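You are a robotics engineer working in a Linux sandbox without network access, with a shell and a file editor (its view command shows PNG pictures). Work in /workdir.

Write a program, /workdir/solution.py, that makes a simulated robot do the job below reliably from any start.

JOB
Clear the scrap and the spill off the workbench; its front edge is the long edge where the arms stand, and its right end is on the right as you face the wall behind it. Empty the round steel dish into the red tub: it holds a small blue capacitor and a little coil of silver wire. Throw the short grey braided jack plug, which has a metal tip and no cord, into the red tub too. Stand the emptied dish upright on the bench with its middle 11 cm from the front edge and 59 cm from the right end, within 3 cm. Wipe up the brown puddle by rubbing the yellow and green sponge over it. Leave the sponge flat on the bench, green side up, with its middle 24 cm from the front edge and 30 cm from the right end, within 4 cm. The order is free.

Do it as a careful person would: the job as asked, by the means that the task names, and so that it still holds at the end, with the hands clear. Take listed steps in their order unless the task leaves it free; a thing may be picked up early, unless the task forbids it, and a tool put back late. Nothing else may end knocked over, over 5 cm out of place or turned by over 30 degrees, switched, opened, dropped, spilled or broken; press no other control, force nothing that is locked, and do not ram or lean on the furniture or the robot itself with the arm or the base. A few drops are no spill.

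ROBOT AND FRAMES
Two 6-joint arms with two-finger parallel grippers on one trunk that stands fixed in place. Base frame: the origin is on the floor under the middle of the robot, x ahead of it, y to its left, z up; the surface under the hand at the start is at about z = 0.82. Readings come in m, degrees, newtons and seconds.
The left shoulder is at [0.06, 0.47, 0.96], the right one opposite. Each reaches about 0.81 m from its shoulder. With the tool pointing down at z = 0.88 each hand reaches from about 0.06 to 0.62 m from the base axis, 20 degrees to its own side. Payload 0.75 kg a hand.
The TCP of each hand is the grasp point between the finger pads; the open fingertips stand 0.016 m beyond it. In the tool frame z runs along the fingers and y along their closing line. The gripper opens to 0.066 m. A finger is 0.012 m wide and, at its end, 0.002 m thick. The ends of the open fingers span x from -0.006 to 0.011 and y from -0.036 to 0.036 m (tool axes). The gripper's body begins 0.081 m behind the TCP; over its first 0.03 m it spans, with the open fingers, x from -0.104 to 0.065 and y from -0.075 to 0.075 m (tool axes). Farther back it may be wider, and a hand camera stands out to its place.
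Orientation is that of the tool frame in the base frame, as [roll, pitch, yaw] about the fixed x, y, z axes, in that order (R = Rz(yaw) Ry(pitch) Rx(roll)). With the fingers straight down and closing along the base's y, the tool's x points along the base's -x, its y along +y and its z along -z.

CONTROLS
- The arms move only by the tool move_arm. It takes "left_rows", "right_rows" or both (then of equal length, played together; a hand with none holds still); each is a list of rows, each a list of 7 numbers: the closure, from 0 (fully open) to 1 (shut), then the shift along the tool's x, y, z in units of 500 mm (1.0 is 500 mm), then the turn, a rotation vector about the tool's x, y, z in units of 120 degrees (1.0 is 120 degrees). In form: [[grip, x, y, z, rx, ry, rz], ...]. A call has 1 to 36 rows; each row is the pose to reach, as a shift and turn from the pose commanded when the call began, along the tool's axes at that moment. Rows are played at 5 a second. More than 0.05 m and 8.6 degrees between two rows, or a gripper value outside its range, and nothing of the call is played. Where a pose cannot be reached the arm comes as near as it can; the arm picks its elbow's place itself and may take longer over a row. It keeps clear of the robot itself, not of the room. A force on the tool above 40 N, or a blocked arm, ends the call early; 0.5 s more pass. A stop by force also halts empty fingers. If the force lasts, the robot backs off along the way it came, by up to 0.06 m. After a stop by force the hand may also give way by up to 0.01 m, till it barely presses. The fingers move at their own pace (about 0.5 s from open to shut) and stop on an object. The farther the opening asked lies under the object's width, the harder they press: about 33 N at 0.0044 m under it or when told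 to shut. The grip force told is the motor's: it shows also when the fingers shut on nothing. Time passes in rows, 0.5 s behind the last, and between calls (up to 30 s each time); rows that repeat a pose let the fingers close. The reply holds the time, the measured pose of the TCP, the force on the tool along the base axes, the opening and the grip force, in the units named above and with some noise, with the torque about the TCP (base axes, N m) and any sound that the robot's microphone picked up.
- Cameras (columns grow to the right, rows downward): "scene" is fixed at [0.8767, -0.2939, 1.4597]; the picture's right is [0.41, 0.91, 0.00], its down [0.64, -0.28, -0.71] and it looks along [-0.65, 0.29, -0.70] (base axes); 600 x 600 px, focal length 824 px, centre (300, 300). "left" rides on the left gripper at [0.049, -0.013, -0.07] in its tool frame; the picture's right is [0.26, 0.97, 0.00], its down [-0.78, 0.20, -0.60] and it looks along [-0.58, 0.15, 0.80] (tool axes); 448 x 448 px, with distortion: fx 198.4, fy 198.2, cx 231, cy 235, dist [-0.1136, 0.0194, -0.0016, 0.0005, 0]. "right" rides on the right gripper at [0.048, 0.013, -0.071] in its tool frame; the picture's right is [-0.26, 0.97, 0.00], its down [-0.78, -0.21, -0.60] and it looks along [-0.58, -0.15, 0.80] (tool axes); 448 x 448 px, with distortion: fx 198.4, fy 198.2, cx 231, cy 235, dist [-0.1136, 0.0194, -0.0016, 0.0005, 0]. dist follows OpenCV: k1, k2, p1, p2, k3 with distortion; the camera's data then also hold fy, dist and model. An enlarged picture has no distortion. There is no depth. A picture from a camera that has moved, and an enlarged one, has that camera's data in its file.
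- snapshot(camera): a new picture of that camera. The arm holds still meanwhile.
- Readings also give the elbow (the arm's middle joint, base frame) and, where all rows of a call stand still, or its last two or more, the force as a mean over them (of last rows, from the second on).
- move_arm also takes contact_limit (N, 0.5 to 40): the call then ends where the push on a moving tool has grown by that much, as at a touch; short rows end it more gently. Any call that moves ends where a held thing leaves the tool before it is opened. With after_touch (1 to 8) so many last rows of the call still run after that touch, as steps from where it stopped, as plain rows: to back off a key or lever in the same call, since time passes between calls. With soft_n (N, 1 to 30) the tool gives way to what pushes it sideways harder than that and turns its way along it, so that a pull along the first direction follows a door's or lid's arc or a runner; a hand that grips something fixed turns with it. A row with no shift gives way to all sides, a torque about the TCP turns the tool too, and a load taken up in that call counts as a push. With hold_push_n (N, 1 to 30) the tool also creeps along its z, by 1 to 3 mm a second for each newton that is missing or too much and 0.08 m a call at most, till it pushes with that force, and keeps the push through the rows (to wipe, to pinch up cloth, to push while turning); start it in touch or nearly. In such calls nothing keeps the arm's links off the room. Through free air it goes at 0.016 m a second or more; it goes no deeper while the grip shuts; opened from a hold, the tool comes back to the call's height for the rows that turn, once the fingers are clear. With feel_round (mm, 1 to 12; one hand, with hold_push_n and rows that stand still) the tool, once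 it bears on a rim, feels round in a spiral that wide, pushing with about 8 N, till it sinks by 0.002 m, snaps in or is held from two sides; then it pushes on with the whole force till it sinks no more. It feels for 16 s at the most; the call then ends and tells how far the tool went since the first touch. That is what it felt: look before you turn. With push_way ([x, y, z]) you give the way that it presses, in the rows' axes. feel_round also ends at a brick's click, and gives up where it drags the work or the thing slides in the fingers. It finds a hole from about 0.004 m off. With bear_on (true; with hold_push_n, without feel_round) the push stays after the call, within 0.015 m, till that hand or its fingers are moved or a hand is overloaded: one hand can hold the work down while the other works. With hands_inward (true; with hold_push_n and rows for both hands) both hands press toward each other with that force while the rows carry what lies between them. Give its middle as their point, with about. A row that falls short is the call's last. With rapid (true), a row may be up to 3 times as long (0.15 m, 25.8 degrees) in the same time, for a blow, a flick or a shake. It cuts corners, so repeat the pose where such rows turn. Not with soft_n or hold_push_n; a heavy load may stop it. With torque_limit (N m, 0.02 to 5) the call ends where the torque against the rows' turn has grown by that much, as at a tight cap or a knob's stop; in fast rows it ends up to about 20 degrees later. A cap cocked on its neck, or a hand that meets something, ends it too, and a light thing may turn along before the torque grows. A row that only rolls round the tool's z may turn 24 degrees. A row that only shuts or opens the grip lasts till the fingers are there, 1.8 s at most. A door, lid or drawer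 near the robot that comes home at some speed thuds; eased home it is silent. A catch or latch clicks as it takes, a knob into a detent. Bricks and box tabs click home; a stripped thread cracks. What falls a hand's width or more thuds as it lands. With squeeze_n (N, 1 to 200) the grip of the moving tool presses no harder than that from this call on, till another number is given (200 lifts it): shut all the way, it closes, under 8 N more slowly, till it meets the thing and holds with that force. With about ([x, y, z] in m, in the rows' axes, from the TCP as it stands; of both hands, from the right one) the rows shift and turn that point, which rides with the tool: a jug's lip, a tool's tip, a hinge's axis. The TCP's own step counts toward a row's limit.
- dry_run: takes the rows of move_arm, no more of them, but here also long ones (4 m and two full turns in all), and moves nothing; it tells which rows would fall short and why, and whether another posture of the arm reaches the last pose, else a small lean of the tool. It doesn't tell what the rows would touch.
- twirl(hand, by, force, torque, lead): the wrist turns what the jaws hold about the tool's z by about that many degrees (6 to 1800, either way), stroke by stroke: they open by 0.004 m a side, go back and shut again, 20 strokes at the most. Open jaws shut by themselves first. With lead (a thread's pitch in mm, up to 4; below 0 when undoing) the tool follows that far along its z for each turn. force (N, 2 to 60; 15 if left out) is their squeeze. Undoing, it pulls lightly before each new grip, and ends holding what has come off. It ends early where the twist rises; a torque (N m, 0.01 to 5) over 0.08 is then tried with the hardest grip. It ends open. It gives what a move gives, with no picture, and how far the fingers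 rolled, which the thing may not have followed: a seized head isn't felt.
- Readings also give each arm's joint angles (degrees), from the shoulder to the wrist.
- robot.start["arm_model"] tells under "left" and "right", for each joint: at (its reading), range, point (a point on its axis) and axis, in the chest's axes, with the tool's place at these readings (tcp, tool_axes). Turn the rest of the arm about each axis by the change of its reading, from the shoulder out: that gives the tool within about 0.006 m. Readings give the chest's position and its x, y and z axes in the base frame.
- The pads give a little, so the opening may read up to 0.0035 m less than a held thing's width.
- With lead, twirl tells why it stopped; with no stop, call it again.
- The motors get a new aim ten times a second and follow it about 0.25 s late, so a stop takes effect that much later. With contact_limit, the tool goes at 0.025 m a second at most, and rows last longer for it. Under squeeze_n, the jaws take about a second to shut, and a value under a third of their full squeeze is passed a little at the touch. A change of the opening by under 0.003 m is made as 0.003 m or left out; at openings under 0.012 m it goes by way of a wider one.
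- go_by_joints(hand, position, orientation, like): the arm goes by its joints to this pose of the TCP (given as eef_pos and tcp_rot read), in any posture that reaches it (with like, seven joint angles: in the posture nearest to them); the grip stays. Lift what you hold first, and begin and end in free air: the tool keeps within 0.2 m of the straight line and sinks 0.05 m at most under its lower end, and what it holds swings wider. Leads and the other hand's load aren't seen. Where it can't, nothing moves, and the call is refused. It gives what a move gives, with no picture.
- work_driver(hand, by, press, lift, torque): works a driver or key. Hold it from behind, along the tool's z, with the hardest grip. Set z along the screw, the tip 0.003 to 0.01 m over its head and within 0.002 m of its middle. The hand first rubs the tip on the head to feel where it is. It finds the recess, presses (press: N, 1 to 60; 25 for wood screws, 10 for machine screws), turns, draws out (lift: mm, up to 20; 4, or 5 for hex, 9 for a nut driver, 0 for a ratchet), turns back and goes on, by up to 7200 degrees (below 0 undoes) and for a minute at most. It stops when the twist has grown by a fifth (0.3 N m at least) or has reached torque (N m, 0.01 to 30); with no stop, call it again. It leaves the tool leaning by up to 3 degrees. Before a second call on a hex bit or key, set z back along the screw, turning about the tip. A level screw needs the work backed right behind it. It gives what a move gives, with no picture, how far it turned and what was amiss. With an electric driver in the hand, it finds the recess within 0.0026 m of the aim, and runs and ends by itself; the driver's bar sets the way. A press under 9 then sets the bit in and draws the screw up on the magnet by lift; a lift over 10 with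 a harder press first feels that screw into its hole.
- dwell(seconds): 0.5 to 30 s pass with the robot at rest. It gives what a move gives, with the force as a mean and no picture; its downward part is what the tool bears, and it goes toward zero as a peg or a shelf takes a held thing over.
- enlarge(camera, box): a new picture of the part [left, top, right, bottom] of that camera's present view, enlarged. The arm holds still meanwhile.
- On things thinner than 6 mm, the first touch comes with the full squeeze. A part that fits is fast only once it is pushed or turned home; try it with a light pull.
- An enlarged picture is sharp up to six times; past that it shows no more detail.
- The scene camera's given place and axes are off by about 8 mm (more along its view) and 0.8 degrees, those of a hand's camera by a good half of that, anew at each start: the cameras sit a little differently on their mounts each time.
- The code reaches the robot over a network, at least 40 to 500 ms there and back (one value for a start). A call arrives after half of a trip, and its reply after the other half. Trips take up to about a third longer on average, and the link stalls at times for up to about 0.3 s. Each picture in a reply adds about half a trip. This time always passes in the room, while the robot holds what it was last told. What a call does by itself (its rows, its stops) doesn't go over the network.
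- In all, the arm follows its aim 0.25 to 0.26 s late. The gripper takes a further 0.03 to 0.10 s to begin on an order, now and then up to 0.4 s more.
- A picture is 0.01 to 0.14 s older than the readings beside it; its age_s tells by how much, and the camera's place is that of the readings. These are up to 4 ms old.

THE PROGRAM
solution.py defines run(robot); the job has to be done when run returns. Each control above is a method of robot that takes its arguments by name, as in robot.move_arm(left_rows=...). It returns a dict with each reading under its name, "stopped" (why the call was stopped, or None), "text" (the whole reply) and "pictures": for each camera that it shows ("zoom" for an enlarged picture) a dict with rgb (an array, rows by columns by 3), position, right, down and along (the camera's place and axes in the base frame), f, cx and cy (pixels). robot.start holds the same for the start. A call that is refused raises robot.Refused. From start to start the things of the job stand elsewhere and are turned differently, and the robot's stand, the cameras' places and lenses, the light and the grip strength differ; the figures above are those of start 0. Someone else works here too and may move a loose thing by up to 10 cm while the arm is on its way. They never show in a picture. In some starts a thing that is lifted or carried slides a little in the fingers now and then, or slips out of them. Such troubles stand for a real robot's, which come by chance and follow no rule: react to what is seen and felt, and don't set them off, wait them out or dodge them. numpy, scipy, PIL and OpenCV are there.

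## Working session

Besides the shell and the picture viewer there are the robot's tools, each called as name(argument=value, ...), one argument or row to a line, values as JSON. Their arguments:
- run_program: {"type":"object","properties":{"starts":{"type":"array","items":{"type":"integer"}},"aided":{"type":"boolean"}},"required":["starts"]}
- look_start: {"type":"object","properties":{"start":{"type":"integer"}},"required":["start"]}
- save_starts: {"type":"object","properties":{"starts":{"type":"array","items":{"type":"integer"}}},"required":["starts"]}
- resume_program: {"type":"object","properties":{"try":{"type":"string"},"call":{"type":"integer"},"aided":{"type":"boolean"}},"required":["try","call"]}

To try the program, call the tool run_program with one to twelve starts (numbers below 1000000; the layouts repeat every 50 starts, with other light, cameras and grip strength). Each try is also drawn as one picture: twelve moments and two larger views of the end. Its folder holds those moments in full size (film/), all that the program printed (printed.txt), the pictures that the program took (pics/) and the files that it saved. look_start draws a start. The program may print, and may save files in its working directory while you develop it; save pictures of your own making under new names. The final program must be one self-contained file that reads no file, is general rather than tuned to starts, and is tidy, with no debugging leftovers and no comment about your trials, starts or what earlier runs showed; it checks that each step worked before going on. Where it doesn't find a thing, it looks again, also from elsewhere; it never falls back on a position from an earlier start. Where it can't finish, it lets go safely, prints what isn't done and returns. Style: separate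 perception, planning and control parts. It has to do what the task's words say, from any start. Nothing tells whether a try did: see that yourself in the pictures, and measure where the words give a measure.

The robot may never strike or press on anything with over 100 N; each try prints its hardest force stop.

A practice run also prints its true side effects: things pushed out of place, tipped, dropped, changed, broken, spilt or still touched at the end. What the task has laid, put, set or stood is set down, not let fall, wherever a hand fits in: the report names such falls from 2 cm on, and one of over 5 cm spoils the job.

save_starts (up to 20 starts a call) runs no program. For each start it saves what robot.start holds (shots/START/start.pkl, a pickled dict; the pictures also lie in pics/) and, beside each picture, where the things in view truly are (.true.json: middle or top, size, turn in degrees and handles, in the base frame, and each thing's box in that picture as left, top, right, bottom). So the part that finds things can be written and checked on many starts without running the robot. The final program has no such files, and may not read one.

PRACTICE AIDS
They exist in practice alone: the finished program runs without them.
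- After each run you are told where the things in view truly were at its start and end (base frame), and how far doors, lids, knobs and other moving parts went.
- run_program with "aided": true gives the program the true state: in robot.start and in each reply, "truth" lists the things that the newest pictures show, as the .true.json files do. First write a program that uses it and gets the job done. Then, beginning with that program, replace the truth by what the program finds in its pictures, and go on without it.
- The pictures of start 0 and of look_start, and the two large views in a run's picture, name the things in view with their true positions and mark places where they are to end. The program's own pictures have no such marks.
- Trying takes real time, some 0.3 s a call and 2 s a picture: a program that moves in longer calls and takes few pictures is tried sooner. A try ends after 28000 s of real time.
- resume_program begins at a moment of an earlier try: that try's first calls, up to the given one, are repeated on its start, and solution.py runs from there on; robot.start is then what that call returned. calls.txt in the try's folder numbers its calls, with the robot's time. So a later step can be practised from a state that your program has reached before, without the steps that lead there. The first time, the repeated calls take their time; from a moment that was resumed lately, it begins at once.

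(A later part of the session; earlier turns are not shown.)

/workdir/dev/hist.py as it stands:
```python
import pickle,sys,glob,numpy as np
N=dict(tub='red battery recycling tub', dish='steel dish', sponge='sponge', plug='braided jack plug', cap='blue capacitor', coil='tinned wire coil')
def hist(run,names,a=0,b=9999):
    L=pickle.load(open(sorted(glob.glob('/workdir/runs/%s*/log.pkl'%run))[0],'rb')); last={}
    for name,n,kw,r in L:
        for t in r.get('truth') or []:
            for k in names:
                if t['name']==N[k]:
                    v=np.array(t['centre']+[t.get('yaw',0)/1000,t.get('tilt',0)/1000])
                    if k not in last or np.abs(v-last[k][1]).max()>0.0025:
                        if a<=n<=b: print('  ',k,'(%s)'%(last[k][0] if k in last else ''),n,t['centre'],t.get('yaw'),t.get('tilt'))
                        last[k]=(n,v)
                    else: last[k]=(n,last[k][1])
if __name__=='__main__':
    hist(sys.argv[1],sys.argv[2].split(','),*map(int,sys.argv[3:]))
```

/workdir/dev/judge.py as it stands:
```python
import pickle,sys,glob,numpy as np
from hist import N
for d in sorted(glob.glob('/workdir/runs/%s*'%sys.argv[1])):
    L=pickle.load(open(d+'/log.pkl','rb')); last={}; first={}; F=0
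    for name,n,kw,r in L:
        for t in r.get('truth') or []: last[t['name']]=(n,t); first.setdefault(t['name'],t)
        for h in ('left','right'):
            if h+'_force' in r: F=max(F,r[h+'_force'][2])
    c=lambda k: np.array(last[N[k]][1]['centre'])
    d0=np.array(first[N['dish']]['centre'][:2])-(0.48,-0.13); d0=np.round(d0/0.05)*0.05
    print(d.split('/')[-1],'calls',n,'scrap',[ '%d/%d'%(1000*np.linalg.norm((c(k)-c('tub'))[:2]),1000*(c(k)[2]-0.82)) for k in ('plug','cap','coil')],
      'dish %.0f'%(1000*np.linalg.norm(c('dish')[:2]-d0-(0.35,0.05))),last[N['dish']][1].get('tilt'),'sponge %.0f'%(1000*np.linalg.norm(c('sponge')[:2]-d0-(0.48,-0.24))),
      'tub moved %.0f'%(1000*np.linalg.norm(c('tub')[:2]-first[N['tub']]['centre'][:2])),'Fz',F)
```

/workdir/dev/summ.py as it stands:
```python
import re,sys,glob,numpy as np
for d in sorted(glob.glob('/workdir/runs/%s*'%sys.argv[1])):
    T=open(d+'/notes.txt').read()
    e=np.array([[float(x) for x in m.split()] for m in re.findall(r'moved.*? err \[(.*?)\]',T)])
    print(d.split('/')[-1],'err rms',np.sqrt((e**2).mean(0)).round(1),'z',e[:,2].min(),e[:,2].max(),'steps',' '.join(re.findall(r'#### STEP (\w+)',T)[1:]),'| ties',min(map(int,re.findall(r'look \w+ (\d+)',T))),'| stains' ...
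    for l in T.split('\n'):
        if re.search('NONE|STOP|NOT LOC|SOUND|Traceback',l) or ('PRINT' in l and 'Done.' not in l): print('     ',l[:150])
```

```bash
cd /workdir; python dev/summ.py 023; python dev/judge.py 023
```

```text
023_start103 err rms [1.7 1.8 1.8] z -3.9 4.8 steps throw_plug empty_dish wipe | ties 49 | stains ['7220', '7218', '7224', '0']
       67 146.6 find tub NONE true [[0.487, 0.05, 0.847], -165, 0]
       77 168.7   look right NOT LOCATED Pose([0.4551 0.0622 0.9602] yaw -120.4 tilt 108.6) [ 7.6 -0.5  0.4] [-0.1  0.4 -0.4]
023_start105 err rms [1.  1.1 2.1] z -7.3 6.4 steps throw_plug empty_dish wipe | ties 29 | stains ['7075', '7086', '7072', '0']
       63 149.2 find tub NONE true [[0.42, 0.13, 0.847], -90, 0]
      105 252.7 STOP stopped in row 2 (right hand): the held thing left the tool; the commanded pose is now the measured one
023_start107 err rms [1.6 1.3 2.7] z -7.2 8.2 steps throw_plug empty_dish wipe | ties 32 | stains ['7089', '7098', '7098', '0']
       70 149.2 find tub NONE true [[0.472, 0.095, 0.847], -109, 0]
      114 244.6 STOP stopped in row 4 (right hand): the held thing left the tool; the commanded pose is now the measured one
023_start110 err rms [1.6 1.6 2.7] z -13.0 7.8 steps throw_plug empty_dish wipe | ties 38 | stains ['7160', '7159', '7176', '0']
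       94 213.2 find tub NONE true [[0.525, 0.097, 0.847], 89, 0]
      139 319.8 STOP stopped in row 2 (right hand): the held thing left the tool; the commanded pose is now the measured one
023_start118 err rms [1.2 1.2 2.8] z -8.2 10.0 steps throw_plug empty_dish wipe | ties 22 | stains ['6999', '6999', '7010', '0']
       62 159.6   look left NOT LOCATED Pose([ 0.4456 -0.0862  0.8467] yaw -74.9 tilt 42.0) [-3.3 -3.5  2.3] [-0.6 -5.8 -2.3]
023_start152 err rms [1.2 1.4 2.3] z -6.1 8.9 steps throw_plug empty_dish wipe wipe wipe wipe wipe wipe | ties 54 | stains ['7355', '7363', '7353', '7333', '7365', '7359', '7364', '7362', '7317']
       64 163.2 find tub NONE true [[0.468, 0.204, 0.847], -36, 0]
      105 273.6 STOP stopped in row 2 (right hand): the held thing left the tool; the commanded pose is now the measured one
      108 279.0 PRINT wipe: there is no way to rub the sponge over the puddle
      139 353.6 STOP stopped in row 2 (right hand): the held thing left the tool; the commanded pose is now the measured one
      142 359.3 PRINT wipe: there is no way to rub the sponge over the puddle
      167 422.9 STOP stopped in row 2 (right hand): the held thing left the tool; the commanded pose is now the measured one
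      170 428.4 PRINT wipe: there is no way to rub the sponge over the puddle
      197 494.9 STOP stopped in row 2 (right hand): the held thing left the tool; the commanded pose is now the measured one
      200 500.4 PRINT wipe: there is no way to rub the sponge over the puddle
      227 567.6 STOP stopped in row 2 (right hand): the held thing left the tool; the commanded pose is now the measured one
      230 573.0 PRINT wipe: there is no way to rub the sponge over the puddle
      256 637.9 STOP stopped in row 2 (right hand): the held thing left the tool; the commanded pose is now the measured one
      259 643.4 PRINT wipe: there is no way to rub the sponge over the puddle
      273 676.6 PRINT Not done: the puddle is not wiped up.
023_start155 err rms [1.6 1.3 2.4] z -10.3 5.7 steps throw_plug empty_dish wipe | ties 42 | stains ['7201', '7207', '7210', '0']
       20  15.1 find plug NONE true [[0.31, 0.132, 0.824], 7, 0]
       67 144.0 find tub NONE true [[0.42, 0.13, 0.847], -90, 0]
      119 270.3 STOP stopped in row 5 (right hand): the held thing left the tool; the commanded pose is now the measured one
023_start166 err rms [1.2 1.4 2.2] z -5.8 7.0 steps throw_plug empty_dish wipe | ties 37 | stains ['7162', '7167', '7212', '0']
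       71 166.2 find tub NONE true [[0.485, 0.081, 0.847], -165, 0]
023_start170 err rms [1.3 1.2 2. ] z -4.1 5.7 steps throw_plug throw_plug throw_plug empty_dish wipe throw_plug throw_plug throw_plug | ties 50 | stains ['7026', '6891', '6880', '7035', '7310', '0', '0', '0', '0']
       20  18.4 find plug NONE true [[0.48, 0.263, 0.824], -113, 0]
       21  18.4 PRINT throw_plug: there is no way to take the plug
       25  18.4 find plug NONE true [[0.48, 0.263, 0.824], -113, 0]
       26  18.4 find plug NONE true [[0.48, 0.263, 0.824], -113, 0]
       27  18.4 find plug NONE true [[0.48, 0.263, 0.824], -113, 0]
       28  18.4 find plug NONE true [[0.48, 0.263, 0.824], -113, 0]
       29  18.4 find plug NONE true [[0.48, 0.263, 0.824], -113, 0]
       30  18.4 find plug NONE true [[0.48, 0.263, 0.824], -113, 0]
       35  71.0 find plug NONE true [[0.48, 0.263, 0.824], -113, 0]
       39  81.6 find plug NONE true [[0.48, 0.263, 0.824], -113, 0]
       52 121.5 find plug NONE true [[0.48, 0.263, 0.824], -113, 0]
       53 121.5 find plug NONE true [[0.48, 0.263, 0.824], -113, 0]
       54 121.5 find plug NONE true [[0.48, 0.263, 0.824], -113, 0]
       54 121.5 PRINT throw_plug: the plug is out of sight
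       62 134.0 find plug NONE true [[0.48, 0.263, 0.824], -113, 0]
       63 134.0 find plug NONE true [[0.48, 0.263, 0.824], -113, 0]
       64 134.0 find plug NONE true [[0.48, 0.263, 0.824], -113, 0]
       65 134.0 find plug NONE true [[0.48, 0.263, 0.824], -113, 0]
       66 134.0 find plug NONE true [[0.48, 0.263, 0.824], -113, 0]
       71 151.0 find plug NONE true [[0.48, 0.263, 0.824], -113, 0]
       75 162.0 find plug NONE true [[0.48, 0.263, 0.824], -113, 0]
       79 171.0 find plug NONE true [[0.48, 0.263, 0.824], -113, 0]
       87 198.3 find plug NONE true [[0.48, 0.263, 0.824], -113, 0]
       87 198.3 PRINT throw_plug: the plug is nowhere to be seen
      152 354.2 STOP stopped in row 3 (right hand): the held thing left the tool; the commanded pose is now the measured one
      179 430.2 find plug NONE true [[0.48, 0.263, 0.824], -113, 0]
      180 430.2 find plug NONE true [[0.48, 0.263, 0.824], -113, 0]
      181 430.2 find plug NONE true [[0.48, 0.263, 0.824], -113, 0]
      182 430.2 find plug NONE true [[0.48, 0.263, 0.824], -113, 0]
      183 430.2 find plug NONE true [[0.48, 0.263, 0.824], -113, 0]
      188 448.7 find plug NONE true [[0.48, 0.263, 0.824], -113, 0]
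      192 459.3 find plug NONE true [[0.48, 0.263, 0.824], -113, 0]
      196 470.2 find plug NONE true [[0.48, 0.263, 0.824], -113, 0]
      204 498.9 find plug NONE true [[0.48, 0.263, 0.824], -113, 0]
      204 498.9 PRINT throw_plug: the plug is nowhere to be seen
      210 510.0 find plug NONE true [[0.48, 0.263, 0.824], -113, 0]
      211 510.0 find plug NONE true [[0.48, 0.263, 0.824], -113, 0]
      212 510.0 find plug NONE true [[0.48, 0.263, 0.824], -113, 0]
      213 510.0 find plug NONE true [[0.48, 0.263, 0.824], -113, 0]
      214 510.0 find plug NONE true [[0.48, 0.263, 0.824], -113, 0]
      219 528.6 find plug NONE true [[0.48, 0.263, 0.824], -113, 0]
      223 539.0 find plug NONE true [[0.48, 0.263, 0.824], -113, 0]
      227 550.3 find plug NONE true [[0.48, 0.263, 0.824], -113, 0]
      235 579.7 find plug NONE true [[0.48, 0.263, 0.824], -113, 0]
      235 579.7 PRINT throw_plug: the plug is nowhere to be seen
      241 590.3 find plug NONE true [[0.48, 0.263, 0.824], -113, 0]
      242 590.3 find plug NONE true [[0.48, 0.263, 0.824], -113, 0]
      243 590.3 find plug NONE true [[0.48, 0.263, 0.824], -113, 0]
      244 590.3 find plug NONE true [[0.48, 0.263, 0.824], -113, 0]
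      245 590.3 find plug NONE true [[0.48, 0.263, 0.824], -113, 0]
      250 608.8 find plug NONE true [[0.48, 0.263, 0.824], -113, 0]
      254 620.1 find plug NONE true [[0.48, 0.263, 0.824], -113, 0]
      258 630.7 find plug NONE true [[0.48, 0.263, 0.824], -113, 0]
      266 659.0 find plug NONE true [[0.48, 0.263, 0.824], -113, 0]
      266 659.0 PRINT throw_plug: the plug is nowhere to be seen
      270 669.5 PRINT Not done: the jack plug is not seen in the tub.
023_start173 err rms [1.2 1.4 3. ] z -10.3 5.8 steps throw_plug empty_dish wipe | ties 41 | stains ['7220', '7219', '7235', '0']
       65 160.0   look right NOT LOCATED Pose([ 0.4936 -0.1223  0.8439] yaw 75.0 tilt 41.5) [-6.5  3.6 -9.9] [-3.3 -5.   3.8]
      113 282.6 STOP stopped in row 2 (right hand): the held thing left the tool; the commanded pose is now the measured one
023_start175 err rms [1.2 1.3 2.2] z -7.6 4.9 steps throw_plug empty_dish wipe | ties 23 | stains ['6837', '6787', '7391', '0']
       65 164.5 find tub NONE true [[0.482, 0.034, 0.847], 173, 0]
023_start70 err rms [1.2 1.3 2.2] z -5.1 6.2 steps throw_plug empty_dish gather_capacitor gather_coil wipe | ties 48 | stains ['6237', '6628', '7118', '8210', '8193', '0']
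       20  18.1 find plug NONE true [[0.48, 0.263, 0.824], -113, 0]
       21  18.1 find plug NONE true [[0.48, 0.263, 0.824], -113, 0]
       22  18.1 find plug NONE true [[0.48, 0.263, 0.824], -113, 0]
       23  18.1 find plug NONE true [[0.48, 0.263, 0.824], -113, 0]
       24  18.1 find plug NONE true [[0.48, 0.263, 0.824], -113, 0]
       25  18.1 find plug NONE true [[0.48, 0.263, 0.824], -113, 0]
       26  18.1 find plug NONE true [[0.48, 0.263, 0.824], -113, 0]
       27  18.1 find plug NONE true [[0.48, 0.263, 0.824], -113, 0]
       33  70.5 find plug NONE true [[0.48, 0.263, 0.824], -113, 0]
      238 550.7 STOP stopped in row 3 (right hand): the held thing left the tool; the commanded pose is now the measured one
      251 602.3 STOP stopped in row 7 (right hand): the held thing left the tool; the commanded pose is now the measured one
023_start103 calls 132 scrap ['17/6', '41/8', '3/5'] dish 3 0 sponge 3 tub moved 1 Fz 9.3
023_start105 calls 132 scrap ['12/6', '23/8', '12/5'] dish 6 0 sponge 1 tub moved 0 Fz 10.2
023_start107 calls 139 scrap ['1/6', '41/18', '43/9'] dish 3 0 sponge 2 tub moved 0 Fz 9.4
023_start110 calls 164 scrap ['12/6', '28/8', '13/9'] dish 4 0 sponge 7 tub moved 0 Fz 9.1
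023_start118 calls 133 scrap ['19/6', '22/8', '31/5'] dish 2 0 sponge 6 tub moved 0 Fz 7.8
023_start152 calls 273 scrap ['1/6', '12/9', '39/10'] dish 3 0 sponge 1 tub moved 0 Fz 14.5
023_start155 calls 139 scrap ['2/6', '39/8', '26/5'] dish 4 0 sponge 4 tub moved 0 Fz 14.3
023_start166 calls 137 scrap ['11/6', '42/8', '21/9'] dish 3 0 sponge 3 tub moved 0 Fz 10.8
023_start170 calls 270 scrap ['221/4', '16/8', '39/10'] dish 3 0 sponge 10 tub moved 0 Fz 8.5
023_start173 calls 138 scrap ['18/6', '46/8', '37/5'] dish 15 0 sponge 3 tub moved 0 Fz 10.6
023_start175 calls 134 scrap ['10/6', '28/8', '34/5'] dish 2 0 sponge 1 tub moved 0 Fz 13.3
023_start70 calls 268 scrap ['14/6', '40/8', '33/5'] dish 2 0 sponge 4 tub moved 0 Fz 12.2
```

```bash
cd /workdir; cat src/00_head.py src/10_see.py
```

```text
"""Clears a workbench with two arms: scrap into the tub, dish and sponge to their places, puddle wiped up.

Perception  matches the grain of the bench top between the cameras. That yields one map of the bench,
            the true pose of a hand from one picture, and the places of the things.
Planning    chooses hands, grasps and paths that are in reach and clear of the things on the bench.
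Control     moves the hands to true poses.
Job         runs the steps and checks each one.

Lengths are in metres and angles in degrees, in the robot's base frame.
"""
import copy
import re
from collections import Counter
from contextlib import suppress
from dataclasses import dataclass, replace
from functools import cached_property
from itertools import product
from typing import NamedTuple

import cv2
import numpy as np
from scipy.ndimage import map_coordinates
from scipy.optimize import least_squares, minimize
from scipy.spatial.transform import Rotation

BENCH_Z = 0.82
HANDS = ("left", "right")

# Goals: distance from the front edge, distance from the right end.
GOALS = {"dish": (0.11, 0.59), "sponge": (0.24, 0.30)}


@dataclass(frozen=True)
class Shape:
    """An upright prism with rounded corners."""
    length: float
    width: float
    corner: float
    height: float

    @property
    def round(self):
        return self.length == 2 * self.corner


TUB = Shape(0.0895, 0.0895, 0.006, 0.055)
SPONGE = Shape(0.095, 0.065, 0.008, 0.031)
DISH = Shape(0.079, 0.079, 0.0395, 0.029)
PLUG = Shape(0.044, 0.007, 0.003, 0.007)
CAPACITOR = Shape(0.019, 0.0125, 0.002, 0.0125)
COIL = Shape(0.016, 0.016, 0.008, 0.01)

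FULL_OPENING = 0.066
FINGERTIP = 0.016  # how far the fingertips stand beyond the TCP
X_AXIS, Y_AXIS, UP = np.eye(3)
FINGERS_DOWN = np.diag([-1.0, 1.0, -1.0])


class Failed(Exception):
    """A step could not be done."""


TROUBLES = (Failed, ValueError, cv2.error)  # a fit can also break down on a poor picture


# ---------------------------------------------------------------- geometry

def turn(axis, degrees):
    """The rotation about an axis; either may be an array of many."""
    vectors = np.asarray(axis, float) * np.asarray(degrees, float)[..., None]
    return Rotation.from_rotvec(vectors.reshape(-1, 3), degrees=True).as_matrix().reshape(vectors.shape + (3,))


def turn_between(a, b):
    """The rotation vector, in base axes, that takes orientation a to b."""
    return Rotation.from_matrix(b @ a.T).as_rotvec(degrees=True)


def wrapped(degrees):
    return (degrees + 180) % 360 - 180


def heading(degrees):
    return np.stack([np.cos(np.radians(degrees)), np.sin(np.radians(degrees))], -1)


def bearing(vector):
    return np.degrees(np.arctan2(vector[..., 1], vector[..., 0]))


def at_height(xy, height=0.0):
    """The point at this height over the bench."""
    xy = np.asarray(xy, float)[..., :2]
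    return np.concatenate([xy, np.full(xy.shape[:-1] + (1,), BENCH_Z + height)], -1)


def distance(a, b):
    return float(np.linalg.norm(np.subtract(a, b)))


@dataclass(frozen=True, eq=False)
class Pose:
    """A position and an orientation, or arrays of many."""
    p: np.ndarray
    R: np.ndarray

    @classmethod
    def stack(cls, poses):
        return cls(np.array([pose.p for pose in poses]), np.array([pose.R for pose in poses]))

    def __getitem__(self, index):
        return Pose(self.p[index], self.R[index])

    def __matmul__(self, other):
        """Chains two poses, or carries points from this frame into its parent."""
        if isinstance(other, Pose):
            return Pose(self.p + (self.R @ other.p[..., None])[..., 0], self.R @ other.R)
        return (self.p if self.p.ndim == 1 else self.p[..., None, :]) + other @ np.swapaxes(self.R, -1, -2)

    def inverse(self):
        back = np.swapaxes(self.R, -1, -2)
        return Pose(-(back @ self.p[..., None])[..., 0], back)

    def raised(self, height):
        return self.shifted(height * UP)

    def shifted(self, shift):
        return Pose(self.p + shift, self.R)

    def nudged(self, change):
        """Shifted by the first three numbers and turned by the last three (radians)."""
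        return Pose(self.p + change[:3], Rotation.from_rotvec(change[3:]).as_matrix() @ self.R)

    def toward(self, other, share):
        return Pose(self.p + share * (other.p - self.p), turn(turn_between(self.R, other.R), share) @ self.R)


@dataclass(frozen=True, eq=False)
class Thing:
    """A thing that rests on the bench; yaw is the heading of its length."""
    shape: Shape
    xy: np.ndarray
    yaw: float = 0.0

    @property
    def pose(self):
        return Pose(at_height(self.xy), turn(UP, self.yaw))

    def turned_like(self, other):
        """The same thing, its yaw given as near to the other's as its symmetry allows."""
        if self.shape.round:
            return replace(self, yaw=other.yaw)
        folds = 4 if self.shape.length == self.shape.width else 2
        return replace(self, yaw=other.yaw + wrapped(folds * (self.yaw - other.yaw)) / folds)

    def outside(self, points):
        """The signed distance of points from the footprint."""
        s = self.shape
        local = np.abs((np.asarray(points)[..., :2] - self.xy) @ heading(np.array([self.yaw, self.yaw + 90])).T)
        over = local - [s.length / 2 - s.corner, s.width / 2 - s.corner]
        return np.linalg.norm(np.maximum(over, 0), axis=-1) + np.minimum(over.max(-1), 0) - s.corner


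# ---------------------------------------------------------------- perception: pictures

# Hue range and least chroma, relative to the colour of the bench.
COLOURS = {"red": (-20, 25, 0.22), "brown": (42, 74, 0.16), "yellow to green": (73, 172, 0.24),
           "green": (128, 172, 0.24), "blue": (212, 275, 0.20)}
WORK_AREA = (np.array([0.17, -0.45]), np.array([0.68, 0.50]))


def blur(image, sigma):
    return cv2.GaussianBlur(np.asarray(image, np.float32), (0, 0), sigma)


def masked_blur(image, mask, sigma):
    return blur(image * mask, sigma) / (blur(mask, sigma) + 1e-4)


def grown(mask, radius):
    """The mask dilated, or eroded for a negative radius."""
    kernel = cv2.getStructuringElement(cv2.MORPH_ELLIPSE, (2 * abs(radius) + 1,) * 2)
    return (cv2.dilate if radius > 0 else cv2.erode)(mask.astype(np.uint8), kernel) > 0


def blobs(mask, least):
    """The connected parts of at least so many cells, the largest first."""
    count, labels, stats, _ = cv2.connectedComponentsWithStats(mask.astype(np.uint8))
    areas = stats[:, cv2.CC_STAT_AREA]
    return [labels == k for k in sorted(range(1, count), key=lambda k: -areas[k]) if areas[k] >= least]


def filled(mask):
    """The convex hull of a mask."""
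    hull = cv2.convexHull(np.argwhere(mask)[:, ::-1].astype(np.int32))
    return cv2.fillConvexPoly(np.zeros(mask.shape, np.uint8), hull, 1) > 0


def sample(image, uv):
    return map_coordinates(np.asarray(image, np.float32), np.moveaxis(uv[..., ::-1], -1, 0), order=1, mode="nearest")


class Grid:
    """Square cells on the bench; rows run along x and columns along y."""

    def __init__(self, low, high, step=0.001):
        self.step = step
        self.low = np.round(np.asarray(low, float) / step) * step
        self.shape = tuple(np.maximum(np.round((np.asarray(high) - self.low) / step).astype(int), 2))

    @classmethod
    def around(cls, xy, radius, step=0.001):
        return cls(np.asarray(xy[:2]) - radius, np.asarray(xy[:2]) + radius, step)

    def place(self, cell):
        return self.low + np.asarray(cell) * self.step

    def cell(self, xy):
        return (np.asarray(xy)[..., :2] - self.low) / self.step

    def points(self, height=0.0):
        return at_height(self.place(np.moveaxis(np.indices(self.shape), 0, -1)), height)


class View:
    """A picture with its camera's pose. Colours are given relative to tint, the colour of the bench."""

    def __init__(self, picture, tint=None):
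        self.rgb = np.asarray(picture["rgb"])
        axes = np.array([picture["right"], picture["down"], picture["along"]], float).T
        self.pose = Pose(np.array(picture["position"], float), Rotation.from_matrix(axes).as_matrix())
        self.focal = np.array([picture["f"], picture.get("fy", picture["f"])], float)
        self.centre = np.array([picture["cx"], picture["cy"]], float) - 0.5
        self.distortion = np.array(picture.get("dist", np.zeros(5)), float)
        self.fingers = np.zeros(self.rgb.shape[:2], bool)
        self.tint = self._bench_colour() if tint is None else tint

    def _bench_colour(self):
        uv = np.moveaxis(np.indices(self.rgb.shape[:2])[::-1, 3::6, 3::6], 0, -1).reshape(-1, 2)
        xy = self.on_plane(uv)[:, :2]
        colours = self.rgb[uv[:, 1], uv[:, 0]].astype(float) + 4
        pale = (colours.mean(1) > 62) & (colours.min(1) > 0.55 * colours.max(1))
        on_bench = pale & np.all((xy > (0.28, -0.4)) & (xy < (0.6, 0.45)), axis=1)
        return np.median(colours[on_bench if on_bench.sum() > 60 else slice(None)], axis=0)

    def at(self, pose):
        view = copy.copy(self)
        view.pose = pose
        return view

    def hidden_by(self, points):
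        """The same view, in which what these points enclose counts as covered."""
        view, mask = copy.copy(self), np.zeros(self.fingers.shape, np.uint8)
        cv2.fillConvexPoly(mask, cv2.convexHull(np.round(self.project(points)).astype(np.int32)), 1)
        view.fingers = self.fingers | grown(mask, 4)
        return view

    def project(self, points):
        q = (np.asarray(points) - self.pose.p) @ self.pose.R
        x, y = np.clip(np.moveaxis(q[..., :2] / np.maximum(q[..., 2:], 1e-4), -1, 0), -5, 5)
        k1, k2, p1, p2, k3 = self.distortion
        r = x * x + y * y
        radial = 1 + r * (k1 + r * (k2 + r * k3))
        bent = [x * radial + 2 * p1 * x * y + p2 * (r + 2 * x * x), y * radial + p1 * (r + 2 * y * y) + 2 * p2 * x * y]
        return np.stack(bent, -1) * self.focal + self.centre

    def on_plane(self, uv, height=0.0):
        """Where the rays through these pixels meet the level plane at this height over the bench."""
        bent = ((np.asarray(uv, float) - self.centre) / self.focal).reshape(-1, 1, 2)
        steps = (cv2.TERM_CRITERIA_COUNT, 20, 0)
        flat = cv2.undistortPointsIter(bent, np.eye(3), self.distortion, None, None, steps).reshape(-1, 2)
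        rays = np.c_[flat, np.ones(len(flat))] @ self.pose.R.T
        return self.pose.p + rays * ((BENCH_Z + height - self.pose.p[2]) / np.minimum(rays[:, 2:], -1e-3))

    def shows(self, uv):
        inside = np.all((uv > 1) & (uv < np.array(self.fingers.shape[::-1]) - 2), axis=-1)
        return inside & (sample(self.fingers, uv) < 0.01)

    def plan(self, grid, height, *images):
        """Which cells of a level plane are in view, then each image as seen from above on that plane."""
        uv = self.project(grid.points(height)).astype(np.float32)
        middle = self.on_plane(np.array(self.fingers.shape[::-1]) / 2, height)[0]
        sigma = max(0.4 * grid.step / self.pixel_size(middle), 0.1)
        warped = [cv2.remap(blur(image, sigma), uv, None, cv2.INTER_LINEAR, borderMode=cv2.BORDER_REPLICATE)
                  for image in images]
        return self.shows(uv), *warped

    def pixel_size(self, points):
        """About how much of the bench one pixel covers at these points."""
        ray = np.asarray(points) - self.pose.p
        far = np.linalg.norm(ray, axis=-1)
        off_axis = np.maximum(ray @ self.pose.R[:, 2] / far, 0.05)
        return far / self.focal[0] * off_axis / np.sqrt(np.maximum(-ray[..., 2] / far, 0.01))

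    @cached_property
    def light(self):
        return np.log((self.rgb.mean(-1, dtype=np.float32) + 4) / np.float32(self.tint.mean()))

    @cached_property
    def _hue_chroma(self):
        logs = np.log((blur(self.rgb, 0.7) + 4) / self.tint.astype(np.float32))
        a, b = logs[..., 0] - logs[..., 1], logs[..., 1] - logs[..., 2]
        return (np.degrees(np.arctan2(b, a)) + 60) % 360 - 60, np.hypot(a, b)

    @property
    def chroma(self):
        return self._hue_chroma[1]

    @property
    def black(self):
        """Where the robot itself, or another black thing, may hide something."""
        return self.fingers | ((self.light < -0.7) & (self.chroma < 0.22))

    def colour(self, name):
        low, high, least = COLOURS[name]
        hue, chroma = self._hue_chroma
        return (hue > low) & (hue < high) & (chroma > least) & (self.light > -2.2) & ~self.fingers


# ---------------------------------------------------------------- perception: the bench and the cameras

def grain(view, grid):
    """The speckle of the bare bench at unit contrast, and the cells in which it shows."""
    seen, light, chroma = view.plan(grid, 0.0, view.light, view.chroma)
    smooth = blur(light, 2.0)
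    other = ~seen | (blur(chroma, 1.5) > 0.15) | (smooth < -0.8) | (np.abs(smooth - blur(light, 5.0)) > 0.06)
    bare = ~grown(other, 3) & (view.pixel_size(grid.points()) < 0.003)
    speckle = (blur(light, 1.0) - masked_blur(light, bare, 4.0)) * bare
    contrast = np.sqrt(masked_blur(speckle ** 2, bare, 10))
    bare &= contrast > 0.003
    return np.clip(speckle / (contrast + 1e-4), -2.5, 2.5) * bare, bare


class BenchMap:
    """The grain of the bench top, against which a picture's true camera pose is found."""
    PATCH = 16

    def __init__(self, view):
        self.grid = Grid((0.02, -0.80), (0.86, 0.70))
        self.grain, self.known = grain(view, self.grid)

    def add(self, view):
        speckle, bare = grain(view, self.grid)
        new = bare & ~self.known
        self.grain[new] = speckle[new]
        self.known |= new

    def _matches(self, view, search):
        """Middles of patches where the view puts them, and where the map has them."""
        half, reach = self.PATCH, self.PATCH + search
        span, margin = min(0.42, 2.2 * (view.pose.p[2] - BENCH_Z)), (search + 2) * self.grid.step
        grid = Grid(np.maximum(view.pose.p[:2] - span, self.grid.low + margin),
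                    np.minimum(view.pose.p[:2] + span, self.grid.place(self.grid.shape) - margin))
        speckle, bare = grain(view, grid)
        top, left = np.round(self.grid.cell(grid.low)).astype(int)
        known = self.known[top:top + bare.shape[0], left:left + bare.shape[1]]
        size = (2 * half + 1,) * 2
        usable = (cv2.blur(bare.astype(np.float32), size) > 0.65) & (cv2.blur(known.astype(np.float32), size) > 0.5)
        usable[:half] = usable[-half - 1:] = usable[:, :half] = usable[:, -half - 1:] = False
        stride = max(7, int(np.sqrt(usable.sum() / 70)))
        pairs = []
        for r, c in np.argwhere(usable[::stride, ::stride]) * stride:
            area = self.grain[top + r - reach:top + r + reach + 1, left + c - reach:left + c + reach + 1]
            patch = speckle[r - half:r + half + 1, c - half:c + half + 1]
            score = cv2.matchTemplate(area, patch, cv2.TM_CCORR) / patch.size
            i, j = np.unravel_index(score.argmax(), score.shape)
            if score[i, j] > 0.25 and 0 < i < 2 * search and 0 < j < 2 * search:
                sides = np.array([[score[i - 1, j], score[i + 1, j]], [score[i, j - 1], score[i, j + 1]]])
                peak = (i, j) + (sides[:, 0] - sides[:, 1]) / (2 * sides.sum(1) - 4 * score[i, j] - 1e-9)
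                pairs.append([grid.place((r, c)), grid.place((r, c) + peak - search)])
        return np.array(pairs).reshape(-1, 2, 2).transpose(1, 0, 2)

    def locate(self, guess, search=70):
        """The view at its true pose with its ties to the map (points, pixels), or None."""
        view = guess
        for cells, tolerance in ((search, 0.003), (10, 0.0015), (4, 0.001)):
            seen, mapped = self._matches(view, cells)
            if len(seen) < 10:
                return None
            fitting = cv2.findHomography(seen, mapped, cv2.RANSAC, tolerance, maxIters=4000)[1]
            if fitting is None or fitting.sum() < (10 if cells == search else 20):
                return None
            fitting = fitting.ravel() > 0
            points, pixels = at_height(mapped[fitting]), view.project(at_height(seen[fitting]))

            def misfit(change):
                pixel_errors = guess.at(guess.pose.nudged(change)).project(points) - pixels
                return np.r_[pixel_errors.ravel() / 0.5, change[:3] / 0.015, change[3:] / 0.08]

            change = least_squares(misfit, np.zeros(6), x_scale=[0.01] * 3 + [0.05] * 3, loss="soft_l1").x
            if np.linalg.norm(change[:3]) > 0.09 or np.linalg.norm(change[3:]) > 0.22:
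                return None
            view = guess.at(guess.pose.nudged(change))
        view.ties = points, pixels
        return view


def adjust_scene_camera(scene, hand_views):
    """The scene camera's pose that agrees best with the hands' pictures and the arms' readings.

    hand_views holds, for each picture, the view as read, the TCP as read and the view located on the scene's map.
    """
    in_scene = [scene.project(located.ties[0]) for _, _, located in hand_views]

    def misfit(changes):
        changes = changes.reshape(-1, 6)
        camera = scene.at(scene.pose.nudged(changes[0]))
        errors = [changes[0, :3] @ scene.pose.R / (0.006, 0.006, 0.012), changes[0, 3:] / 0.01]
        for (read, tcp, located), uv, change in zip(hand_views, in_scene, changes[1:]):
            pose = located.pose.nudged(change)
            errors += [(located.at(pose).project(camera.on_plane(uv)) - located.ties[1]).ravel() / 0.3,
                       (pose @ (read.pose.inverse() @ tcp) - tcp) / (0.008, 0.008, 0.005),
                       turn_between(read.pose.R, pose.R) / 4]
        return np.concatenate(errors)

    count = len(hand_views) + 1
    fit = least_squares(misfit, np.zeros(6 * count), x_scale=0.01, loss="soft_l1", max_nfev=25)
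    return scene.pose.nudged(fit.x[:6])


@dataclass(frozen=True, eq=False)
class BenchEdges:
    """The bench's front right corner, the way into the bench and the way along it."""
    corner: np.ndarray
    inward: np.ndarray
    leftward: np.ndarray

    def place(self, from_front, from_right):
        return self.corner + from_front * self.inward + from_right * self.leftward

    def measure(self, xy):
        """How far a place is from the front edge and from the right end."""
        return (xy - self.corner) @ self.inward, (xy - self.corner) @ self.leftward


def find_edges(views):
    """The bench's front and right edges, or None unless both show.

    The top is where located views agree on the grain; near its border, an edge is a straight step in all of them.
    """
    grid = Grid((0.08, -0.80), (0.70, 0.40))
    grains, bares = zip(*(grain(view, grid) for view in views))
    witnesses = np.sum(bares, axis=0)
    pairs = np.maximum(witnesses * (witnesses - 1), 1)
    agreement = (np.sum(grains, axis=0) ** 2 - np.sum(np.square(grains), axis=0)) / pairs
    top = np.any(blobs(grown(grown(blur(agreement, 4) > 0.22, -4), 4), 1500), axis=0)
    if top.sum() < 20000:
        return None
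    row = np.argmax(top.sum(1) > 0.3 * top.sum(1).max())
    column = np.argmax(top[row:row + 250].sum(0) > 50)
    rough = grid.place((row, column))
    steps, shown = np.zeros((2, *grid.shape)), np.zeros(grid.shape)
    for view in views:
        seen, light = view.plan(grid, 0.0, view.light)
        seen = grown(seen & (view.pixel_size(grid.points()) < 0.0035), -6)
        shown += seen
        for axis, sigmas in enumerate(((6, 1.3), (1.3, 6))):
            slope = np.gradient(cv2.GaussianBlur(light, (0, 0), sigmas[0], sigmaY=sigmas[1]), axis=axis)
            steps[axis] += seen * np.abs(slope) / (np.abs(slope) + 0.02)

    def best_line(axis, start, length, yaws):
        """The strength, yaw and offset of the best line near the one that runs from start."""
        lines = []
        for yaw in yaws:
            normal, along = heading(yaw + 90 * np.array([axis, 1 - axis]))
            offsets = (start + length / 2 * np.eye(2)[1 - axis]) @ normal + np.arange(-0.024, 0.015, 0.0005)
            points = offsets[:, None, None] * normal + (start @ along + np.arange(0.01, length, 0.004))[:, None] * along
            step, count = (sample(image, grid.cell(points)[..., ::-1]).mean(1) for image in (steps[axis], shown))
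            strength = step / np.maximum(count, 1)
            lines.append((strength.max() - np.median(strength), yaw, offsets[strength.argmax()]))
        return max(lines)

    front_strength, yaw, front = best_line(0, rough, 0.75, np.arange(-4, 4.1, 0.1))
    end_strength, _, end = best_line(1, rough, 0.2, [yaw])
    if min(front_strength, end_strength) < 0.15:
        return None
    inward, leftward = heading(yaw), heading(yaw + 90)
    return BenchEdges(front * inward + end * leftward, inward, leftward)


def finger_edges(opening, side):
    """Three edges of a finger's outline in the tool frame, as (from, to): lower edge, tip and outer ridge."""
    low, high = (np.array([x, side * opening / 2, FINGERTIP - 0.001]) for x in (-0.0042, 0.0054))
    outer = high + (0, side * 0.0019, 0)
    return [(low + 0.03 * np.array([-0.357, side * 0.102, -1]), low), (low, high),
            (outer, outer + 0.018 * np.array([0.2, side * 0.456, -1]))]


def calibrate_mount(view, mount, opening):
    """The camera's true pose in the tool frame, from the fingers' outline against the bench; None if it is unclear."""
    shares = np.linspace(0.1, 0.9, 9)[:, None]
    edges = [(a + shares * (b - a), side) for side in (-1, 1) for a, b in finger_edges(opening, side)]
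    points = np.concatenate([edge for edge, _ in edges])
    outward = []
    for edge, side in edges:
        first, last = view.at(mount).project(edge[[0, -1]])
        outward += [side * np.array([last[1] - first[1], first[0] - last[0]]) / distance(first, last)] * len(edge)
    outward = np.array(outward)

    def contrast(shifts, light, gap):
        uv = view.at(mount).project(points - np.reshape(shifts, (-1, 1, 3)))
        return np.clip(sample(light, uv + gap * outward) - sample(light, uv - gap * outward), -0.3, 1.0).mean(1)

    brightness = np.exp(view.light)
    shifts = np.moveaxis(np.mgrid[-12:13, -12:13, -12:13:2], 0, -1).reshape(-1, 3) * 0.001
    rough = shifts[contrast(shifts, blur(brightness, 1.2), 2.0).argmax()]
    sharp = blur(brightness, 0.6)
    fit = minimize(lambda shift: -contrast(shift, sharp, 1.0)[0], rough, method="Nelder-Mead",
                   options={"initial_simplex": rough + 0.001 * np.eye(4, 3), "xatol": 2e-5, "fatol": 1e-5})
    return mount.shifted(fit.x) if contrast(fit.x, sharp, 3.0)[0] > 0.35 else None


def finger_mask(view, mount, opening):
    """The pixels of a hand camera's view that its own fingers cover."""
    mask = np.zeros(view.rgb.shape[:2], np.uint8)
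    for side in (-1, 1):
        (lower, low), _, (outer, ridge) = finger_edges(opening, side)
        root = [low + 2.6 * (lower - low), outer + 3.6 * (ridge - outer)]
        outline = np.concatenate([np.linspace(a, b, 12) for a, b in ((root[0], low), (outer, root[1]))])
        uv = view.at(mount).project(outline)
        far = uv[[-1, 0]] + [[side * 900, 500], [0, 900]]
        cv2.fillPoly(mask, [np.round(np.r_[uv, far]).astype(np.int32)], 1)
    dark = [part for part in blobs(grown(view.black, -2), 400) if (part & (mask > 0)).any()]
    near = grown(mask, int(0.22 * view.focal[0])) if dark else False
    return grown((mask > 0) | (np.any(dark, axis=0) & near), 3)
```

```bash
cd /workdir; cat src/15_things.py
```

```text
# ---------------------------------------------------------------- perception: the things

def search_grid(near, radius, step=0.001):
    return Grid(*WORK_AREA, step) if near is None else Grid.around(near, radius, step)


def long_way(xy, view):
    """The heading of a lying rod that covers these places in a view: the way in which they seem to spread most."""
    sight = at_height(xy.mean(0)) - view.pose.p
    foreshortening = np.eye(2) - np.outer(sight[:2], sight[:2]) / (sight @ sight)
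    spreads, ways = np.linalg.eig(np.cov(xy.T) @ foreshortening)
    return bearing(ways[:, spreads.real.argmax()].real)


def likeliest(ranked, near, radius):
    """The things of the pairs (doubt, thing) that lie within the radius, the least doubtful first."""
    things = [thing for _, thing in sorted(ranked, key=lambda pair: pair[0])]
    return [thing for thing in things if near is None or distance(thing.xy, near) < radius]


def beyond_outline(view, thing, points):
    """How far points on the plane of a thing's top lie outside the thing's outline."""
    shape, eye = thing.shape, view.pose.p
    angles = np.arange(0, 360, 1.5)
    normals = heading(thing.yaw + angles)
    halves = np.array([shape.length, shape.width]) / 2 - shape.corner
    top = normals @ thing.xy + np.abs(heading(angles)) @ halves + shape.corner
    shrink = (eye[2] - BENCH_Z - shape.height) / (eye[2] - BENCH_Z - 0.0015)
    foot = normals @ eye[:2] + shrink * (top - normals @ eye[:2])
    return (points[:, :2] @ normals.T - np.maximum(top, foot)).max(1)


def find_prisms(view, shape, body, top, near, radius):
    """The prisms whose outline fits a blob of the mask body and whose top shows the mask top, the best first."""
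    grid = search_grid(near, radius + 0.11)
    seen, body, top, black = view.plan(grid, shape.height, body, top, view.black)
    open_view = grown(seen & ~grown(grown(black > 0.5, -6), 8), -1)
    ranked = []
    for blob in blobs(grown(grown(seen & (blur(body, 0.8) > 0.5), 3), -3), 0.3e6 * shape.length * shape.width)[:4]:
        contours = cv2.findContours(blob.astype(np.uint8), cv2.RETR_EXTERNAL, cv2.CHAIN_APPROX_NONE)[0]
        cells = max(contours, key=len)[::2, 0, ::-1]
        points = grid.place(cells[open_view[tuple(cells.T)]])
        if len(points) < 40:
            continue
        middle = grid.place(np.argwhere(blob).mean(0))
        sharpness = max(0.001, view.pixel_size(at_height(middle)))

        def misfit(x):
            return np.r_[beyond_outline(view, Thing(shape, x[:2], x[2]), points) - x[3], 2 * x[3]]

        lean = (middle - view.pose.p[:2]) * shape.height / (view.pose.p[2] - BENCH_Z - shape.height)
        fits = [least_squares(misfit, [*(middle + lean / 2), yaw, 0], x_scale=[0.001, 0.001, 1, 0.001], loss="cauchy",
                              f_scale=1.5 * sharpness, max_nfev=25, bounds=([-9, -9, -900, -0.003], [9, 9, 900, 0.003]))
                for yaw in range(0, 90 if shape.length == shape.width else 180, 22)]
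        fit = min(fits, key=lambda fit: fit.cost)
        thing = Thing(shape, fit.x[:2], fit.x[2] % 180)
        on_outline = np.abs(fit.fun) < 0.0008 + sharpness
        face = (thing.outside(grid.points()) < -0.003) & open_view
        score = on_outline.sum() * 2 * grid.step / (shape.length + shape.width)
        if face.sum() > 500 and top[face].mean() > 0.88 and on_outline.mean() > 0.6 and score > 0.6:
            ranked.append((-score, thing))
    return likeliest(ranked, near, radius)


def find_tubs(view, near=None, radius=0.15):
    red = view.colour("red")
    return find_prisms(view, TUB, red, red | view.black, near, radius)


def find_sponges(view, near=None, radius=0.15):
    """Sponges that lie green side up."""
    return find_prisms(view, SPONGE, view.colour("yellow to green"), view.colour("green"), near, radius)


def rim_strength(view, light, dish_poses):
    """For each pose of the dish's foot, how sharp an edge runs along its rim, and the share of the rim in view."""
    spokes = np.c_[heading(np.arange(0, 360, 4.0)), np.zeros(90)]
    rings = np.array([spokes * (DISH.corner + gap) + DISH.height * UP for gap in (-0.0013, 0, 0.0013)])
    uv = view.project(np.array([pose @ rings for pose in dish_poses]))
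    inner, middle, outer = np.moveaxis(sample(light, uv), 1, 0)
    shown = view.shows(uv[:, 1])
    edge = np.tanh((np.abs(inner - middle) + np.abs(outer - middle)) / 0.5) * shown
    return edge.sum(1) / np.maximum(shown.sum(1), 30), shown.mean(1)


def find_dishes(view, near=None, radius=0.15):
    """The likeliest upright dish, if any, by its round rim about a smooth, colourless inside."""
    grid = search_grid(near, radius + 0.05)
    seen, light, chroma, black = view.plan(grid, DISH.height, view.light, view.chroma, view.black)
    usable = grown(seen, -2)
    dx, dy = np.gradient(blur(light, 0.9))
    slope = (dx + 1j * dy) ** 2
    edge = slope / (np.abs(slope) + 0.03 ** 2) * usable
    size = int(DISH.corner / grid.step) + 4
    offsets = np.add.outer(np.arange(-size, size + 1), 1j * np.arange(-size, size + 1))
    ring = np.exp(-0.5 * ((np.abs(offsets) - DISH.corner / grid.step) / 1.2) ** 2)
    radial = ring / ring.sum() * np.exp(2j * np.angle(offsets))
    inside = np.abs(offsets) < DISH.corner / grid.step - 3

    def gather(image, kernel):
        return cv2.filter2D(np.float32(image), -1, np.float32(kernel), borderType=cv2.BORDER_CONSTANT)

    shown = gather(usable, ring / ring.sum())
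    score = (gather(edge.real, radial.real) + gather(edge.imag, radial.imag)) / np.maximum(shown, 0.6)
    unlike_steel = gather(usable & ((chroma > 0.2) | (black > 0.5)), inside / inside.sum())
    gleam = gather(usable & (blur(light, 1.5) > 0.15), inside / inside.sum()) / np.maximum(shown, 0.4)
    score *= (unlike_steel < 0.3) & (gleam > 0.07) & (gleam < 0.8) & (shown > 0.4)
    if near is not None:
        score *= np.linalg.norm(grid.points()[..., :2] - near, axis=-1) < radius
    if score.max() < 0.27:
        return []
    xy = grid.place(np.unravel_index(score.argmax(), score.shape))
    trials = xy + np.moveaxis(np.mgrid[-6:7, -6:7], 0, -1).reshape(-1, 2) * 0.0003
    strength = rim_strength(view, view.light, [Thing(DISH, trial).pose for trial in trials])[0]
    return [Thing(DISH, trials[strength.argmax()])]


# How a dish that is held by its wall usually gives way, and how much that varies: a shift (outward, along
# the wall, upward) and a turn about these axes.
USUAL_SAG = np.array([0, 0, -0.001, 0, -9, 0])
SAG_SPREAD = np.array([0.0015, 0.0001, 0.004, 9, 8, 5])


def sagged(grip, sag=USUAL_SAG):
    """The tool's pose in the dish's frame once the dish has given way about the pinched part of its wall."""
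    wall = Pose(np.r_[DISH.corner * heading(bearing(grip.p)), 0.022], turn(UP, bearing(grip.p)))
    return wall @ Pose(sag[..., :3], turn(sag[..., 3:], 1.0)).inverse() @ wall.inverse() @ grip


def find_held_dish(view, tool, grip):
    """The tool's true pose in the frame of the dish that it took with this grip, or None if no rim shows."""
    down, right = np.gradient(blur(view.light, 0.7))
    slope = (right + 1j * down) ** 2
    edge = slope / (np.abs(slope) + 0.06 ** 2) * ~view.fingers
    rim = np.c_[DISH.corner * heading(np.arange(0, 360, 4.0)), np.full(90, DISH.height)]
    random = np.random.default_rng(0)
    sags = USUAL_SAG + 1.3 * SAG_SPREAD * random.normal(size=(3000, 6))
    for sigma, scatter in ((3, 0.35), (2, 0.25), (1.5, 0.15), (1, 0.1), (0.7, 0.05), (0.7, 0)):
        dishes = tool @ sagged(grip, sags).inverse()
        uv = view.project(dishes @ rim)
        tangent = (np.roll(uv, 1, -2) - np.roll(uv, -1, -2)) @ (1, 1j)
        along = sample(blur(edge.real, sigma), uv) + 1j * sample(blur(edge.imag, sigma), uv)
        over_rim = ((view.pose.p - dishes.p) * dishes.R[..., 2]).sum(-1) - DISH.height
        score = -(along * np.conj(tangent / np.abs(tangent)) ** 2).real.mean(-1) * np.clip(over_rim / 0.01, 0, 1)
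        score = score * (1 + sigma / 4) - 0.003 * (((sags - USUAL_SAG) / SAG_SPREAD) ** 2).sum(1)
        best = sags[np.argsort(-score)[:60]]
        sags = np.r_[best, np.repeat(best, 16, axis=0) + scatter * SAG_SPREAD * random.normal(size=(960, 6))]
    return sagged(grip, best[0]) if score.max() > 0.24 else None


def strays(view, grid, height):
    """Small things that lie alone on the bench, as (Thing with its measured size, contrast, gleam, chroma)."""
    seen, light, chroma, black = view.plan(grid, height, view.light, view.chroma, view.black)
    per_mm = 0.001 / grid.step
    large = blobs(grown((chroma > 0.2) | (black > 0.5), -int(2 * per_mm)), 350 * per_mm ** 2)
    usable = seen & ~grown(np.any(large, axis=0), int(4 * per_mm)) if large else seen
    ground = masked_blur(light, usable, 5 * per_mm)
    detail = blur(np.abs(blur(light, 0.7 * per_mm) - blur(light, 2 * per_mm)), 3 * per_mm)
    speckled = detail > 0.5 * np.median(detail[usable]) if usable.any() else usable
    for _ in range(2):
        oddness = np.sqrt(blur((blur(light, 0.5 * per_mm) - ground) ** 2 * usable, 1.3 * per_mm))
        usual = np.median(oddness[usable]) if usable.any() else 1.0
        odd = usable & (oddness > 0.045 + 1.7 * usual)
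        ground = masked_blur(light, usable & ~grown(odd, int(per_mm)), 6 * per_mm)
    found = []
    for blob in blobs(grown(grown(odd, int(2 * per_mm)), -int(2 * per_mm)), 50 * per_mm ** 2):
        cells = np.argwhere(blob)
        if len(cells) > 1100 * per_mm ** 2:
            continue
        points = grid.place(cells)
        weights = np.minimum(oddness[blob], 0.3)
        axes = np.linalg.eigh(np.cov(points.T, aweights=weights))[1].T[::-1]
        low, high = np.percentile(points @ axes.T, [1, 99], axis=0)
        middle = [(low[0] + high[0]) / 2, np.average(points @ axes[1], weights=weights)] @ axes
        thing = Thing(Shape(*(high - low), 0.0, 2 * height), middle, bearing(axes[0]))
        margin = 12 * int(per_mm)
        window = tuple(slice(max(a - margin, 0), b + margin) for a, b in zip(cells.min(0), cells.max(0)))
        around = grown(blob[window], 7 * int(per_mm)) & ~grown(blob[window], 2 * int(per_mm))
        if (usable & ~odd & speckled & (np.abs(ground) < 0.55))[window][around].mean() > 0.72:
            gleam = np.percentile((light - ground)[blob], 90)
            found.append((thing, oddness[blob].mean(), gleam, np.median(chroma[blob])))
    return found


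def find_plugs(view, near=None, radius=0.15):
    """Grey things of the plug's size that lie alone on the bench, the likeliest first."""
    fine = near is not None and view.pixel_size(at_height(near)) < 0.0008
    grid = search_grid(near, radius + 0.04, 0.0005 if fine else 0.001)
    ranked = []
    for thing, contrast, _, chroma in strays(view, grid, PLUG.height / 2):
        length, width = thing.shape.length, thing.shape.width
        if 0.026 < length < 0.054 and 0.007 < width < 0.024 and length > 1.9 * width and chroma < 0.2:
            ranked.append((abs(length - PLUG.length) - 0.05 * min(contrast, 0.3), Thing(PLUG, thing.xy, thing.yaw)))
    return likeliest(ranked, near, radius)


def find_capacitors(view, near=None, radius=0.15, floor=0.0):
    """Blue things of the capacitor's size that lie at this height over the bench."""
    grid = search_grid(near, radius + 0.02)
    seen, blue = view.plan(grid, floor + CAPACITOR.height / 2, view.colour("blue"))
    ranked = []
    for blob in blobs(grown(grown(seen & (blue > 0.5), 2), -2), 70):
        points = grid.place(np.argwhere(blob))
        if len(points) < 700:
            ranked.append((abs(len(points) - 250), Thing(CAPACITOR, points.mean(0), long_way(points, view))))
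    return likeliest(ranked, near, radius)


def find_coils(view, near=None, radius=0.15):
    """Gleaming, colourless things of the coil's size that lie alone on the bench, the brightest first."""
    ranked = []
    for thing, contrast, gleam, chroma in strays(view, search_grid(near, radius + 0.03), COIL.height / 2):
        if 0.018 < thing.shape.length < 0.034 and 0.01 < thing.shape.width < 0.025:
            if contrast > 0.18 and gleam > 0.28 and chroma < 0.09:
                ranked.append((-gleam, Thing(COIL, thing.xy)))
    return likeliest(ranked, near, radius)


def find_puddle(view):
    """The places that the puddle covers, one for each square millimetre, or None."""
    grid = Grid(*WORK_AREA)
    seen, brown = view.plan(grid, 0.0, view.colour("brown") & (view.light < -0.15))
    for blob in blobs(grown(grown(grown(seen & (brown > 0.5), -1), 6), -5), 700):
        if grown(filled(blob), -14).any():
            return grid.place(np.argwhere(filled(blob)))
    return None


def find_stains(view, near, things):
    """The wet places round a point, one for each square millimetre, and the share of the bench there that is in sight.

    Where the liquid glares, only a thin rim is brown, so each patch is filled in.
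    """
    grid = Grid.around(near, 0.09, 0.0005)
    for thing in things:
        view = view.hidden_by(thing.pose @ hull_points(thing.shape))
    seen, brown, black = view.plan(grid, 0.0, view.colour("brown") & (view.light < -0.1), view.black)
    brown, wet = grown(seen, -8) & (brown > 0.5), np.zeros(grid.shape, bool)
    for blob in blobs(grown(brown, 4), 200):
        wet |= filled(blob & brown)
    inner = np.linalg.norm(grid.points()[..., :2] - near, axis=-1) < 0.06
    return grid.place(2 * np.argwhere(wet[::2, ::2])), np.mean((wet | (seen & (black < 0.5)))[inner])


def tub_contents(view, tub):
    """The scrap that a close view from above shows in the tub. The coil is the grey that the others don't explain."""
    grid = Grid.around(tub.xy, 0.075, 0.0005)
    points, cells_a_mm2 = grid.points(0.006), 4
    seen, chroma, blue = view.plan(grid, 0.006, view.chroma, view.colour("blue"))
    eye = view.pose.p
    opening = tub.outside(eye + (points - eye) * (eye[2] - BENCH_Z - TUB.height) / (eye[2] - points[..., 2:])) < -0.005
    inside = opening & grown(seen, -3)
    if inside.sum() < opening.sum() / 3:
        return set()
    grey, blue = inside & (chroma < 0.55 * np.median(chroma[inside])), inside & (blue > 0.5)
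    solid = grown(grown(grown(grey & ~grown(blue, 6), 1), -6), 5)
    contents = set()
    for name, mask, least, length, width in (("capacitor", blue, 50, 0.056, 0.018), ("plug", solid, 135, 0.068, 0.011)):
        for blob in blobs(mask, least * cells_a_mm2)[:1]:
            contents.add(name)
            xy = points[blob][:, :2]
            with_pins = Thing(Shape(length, width, 0, 0), xy.mean(0), long_way(xy, view)).outside(points) < 0
            grey &= ~with_pins | (solid & ~blob)
    may_be_plug = "plug" not in contents and inside.sum() <= 0.95 * opening.sum()
    if np.sum(blobs(grey, 3 * cells_a_mm2)) > 14 * cells_a_mm2 and not may_be_plug:
        contents.add("coil")
    return contents
```

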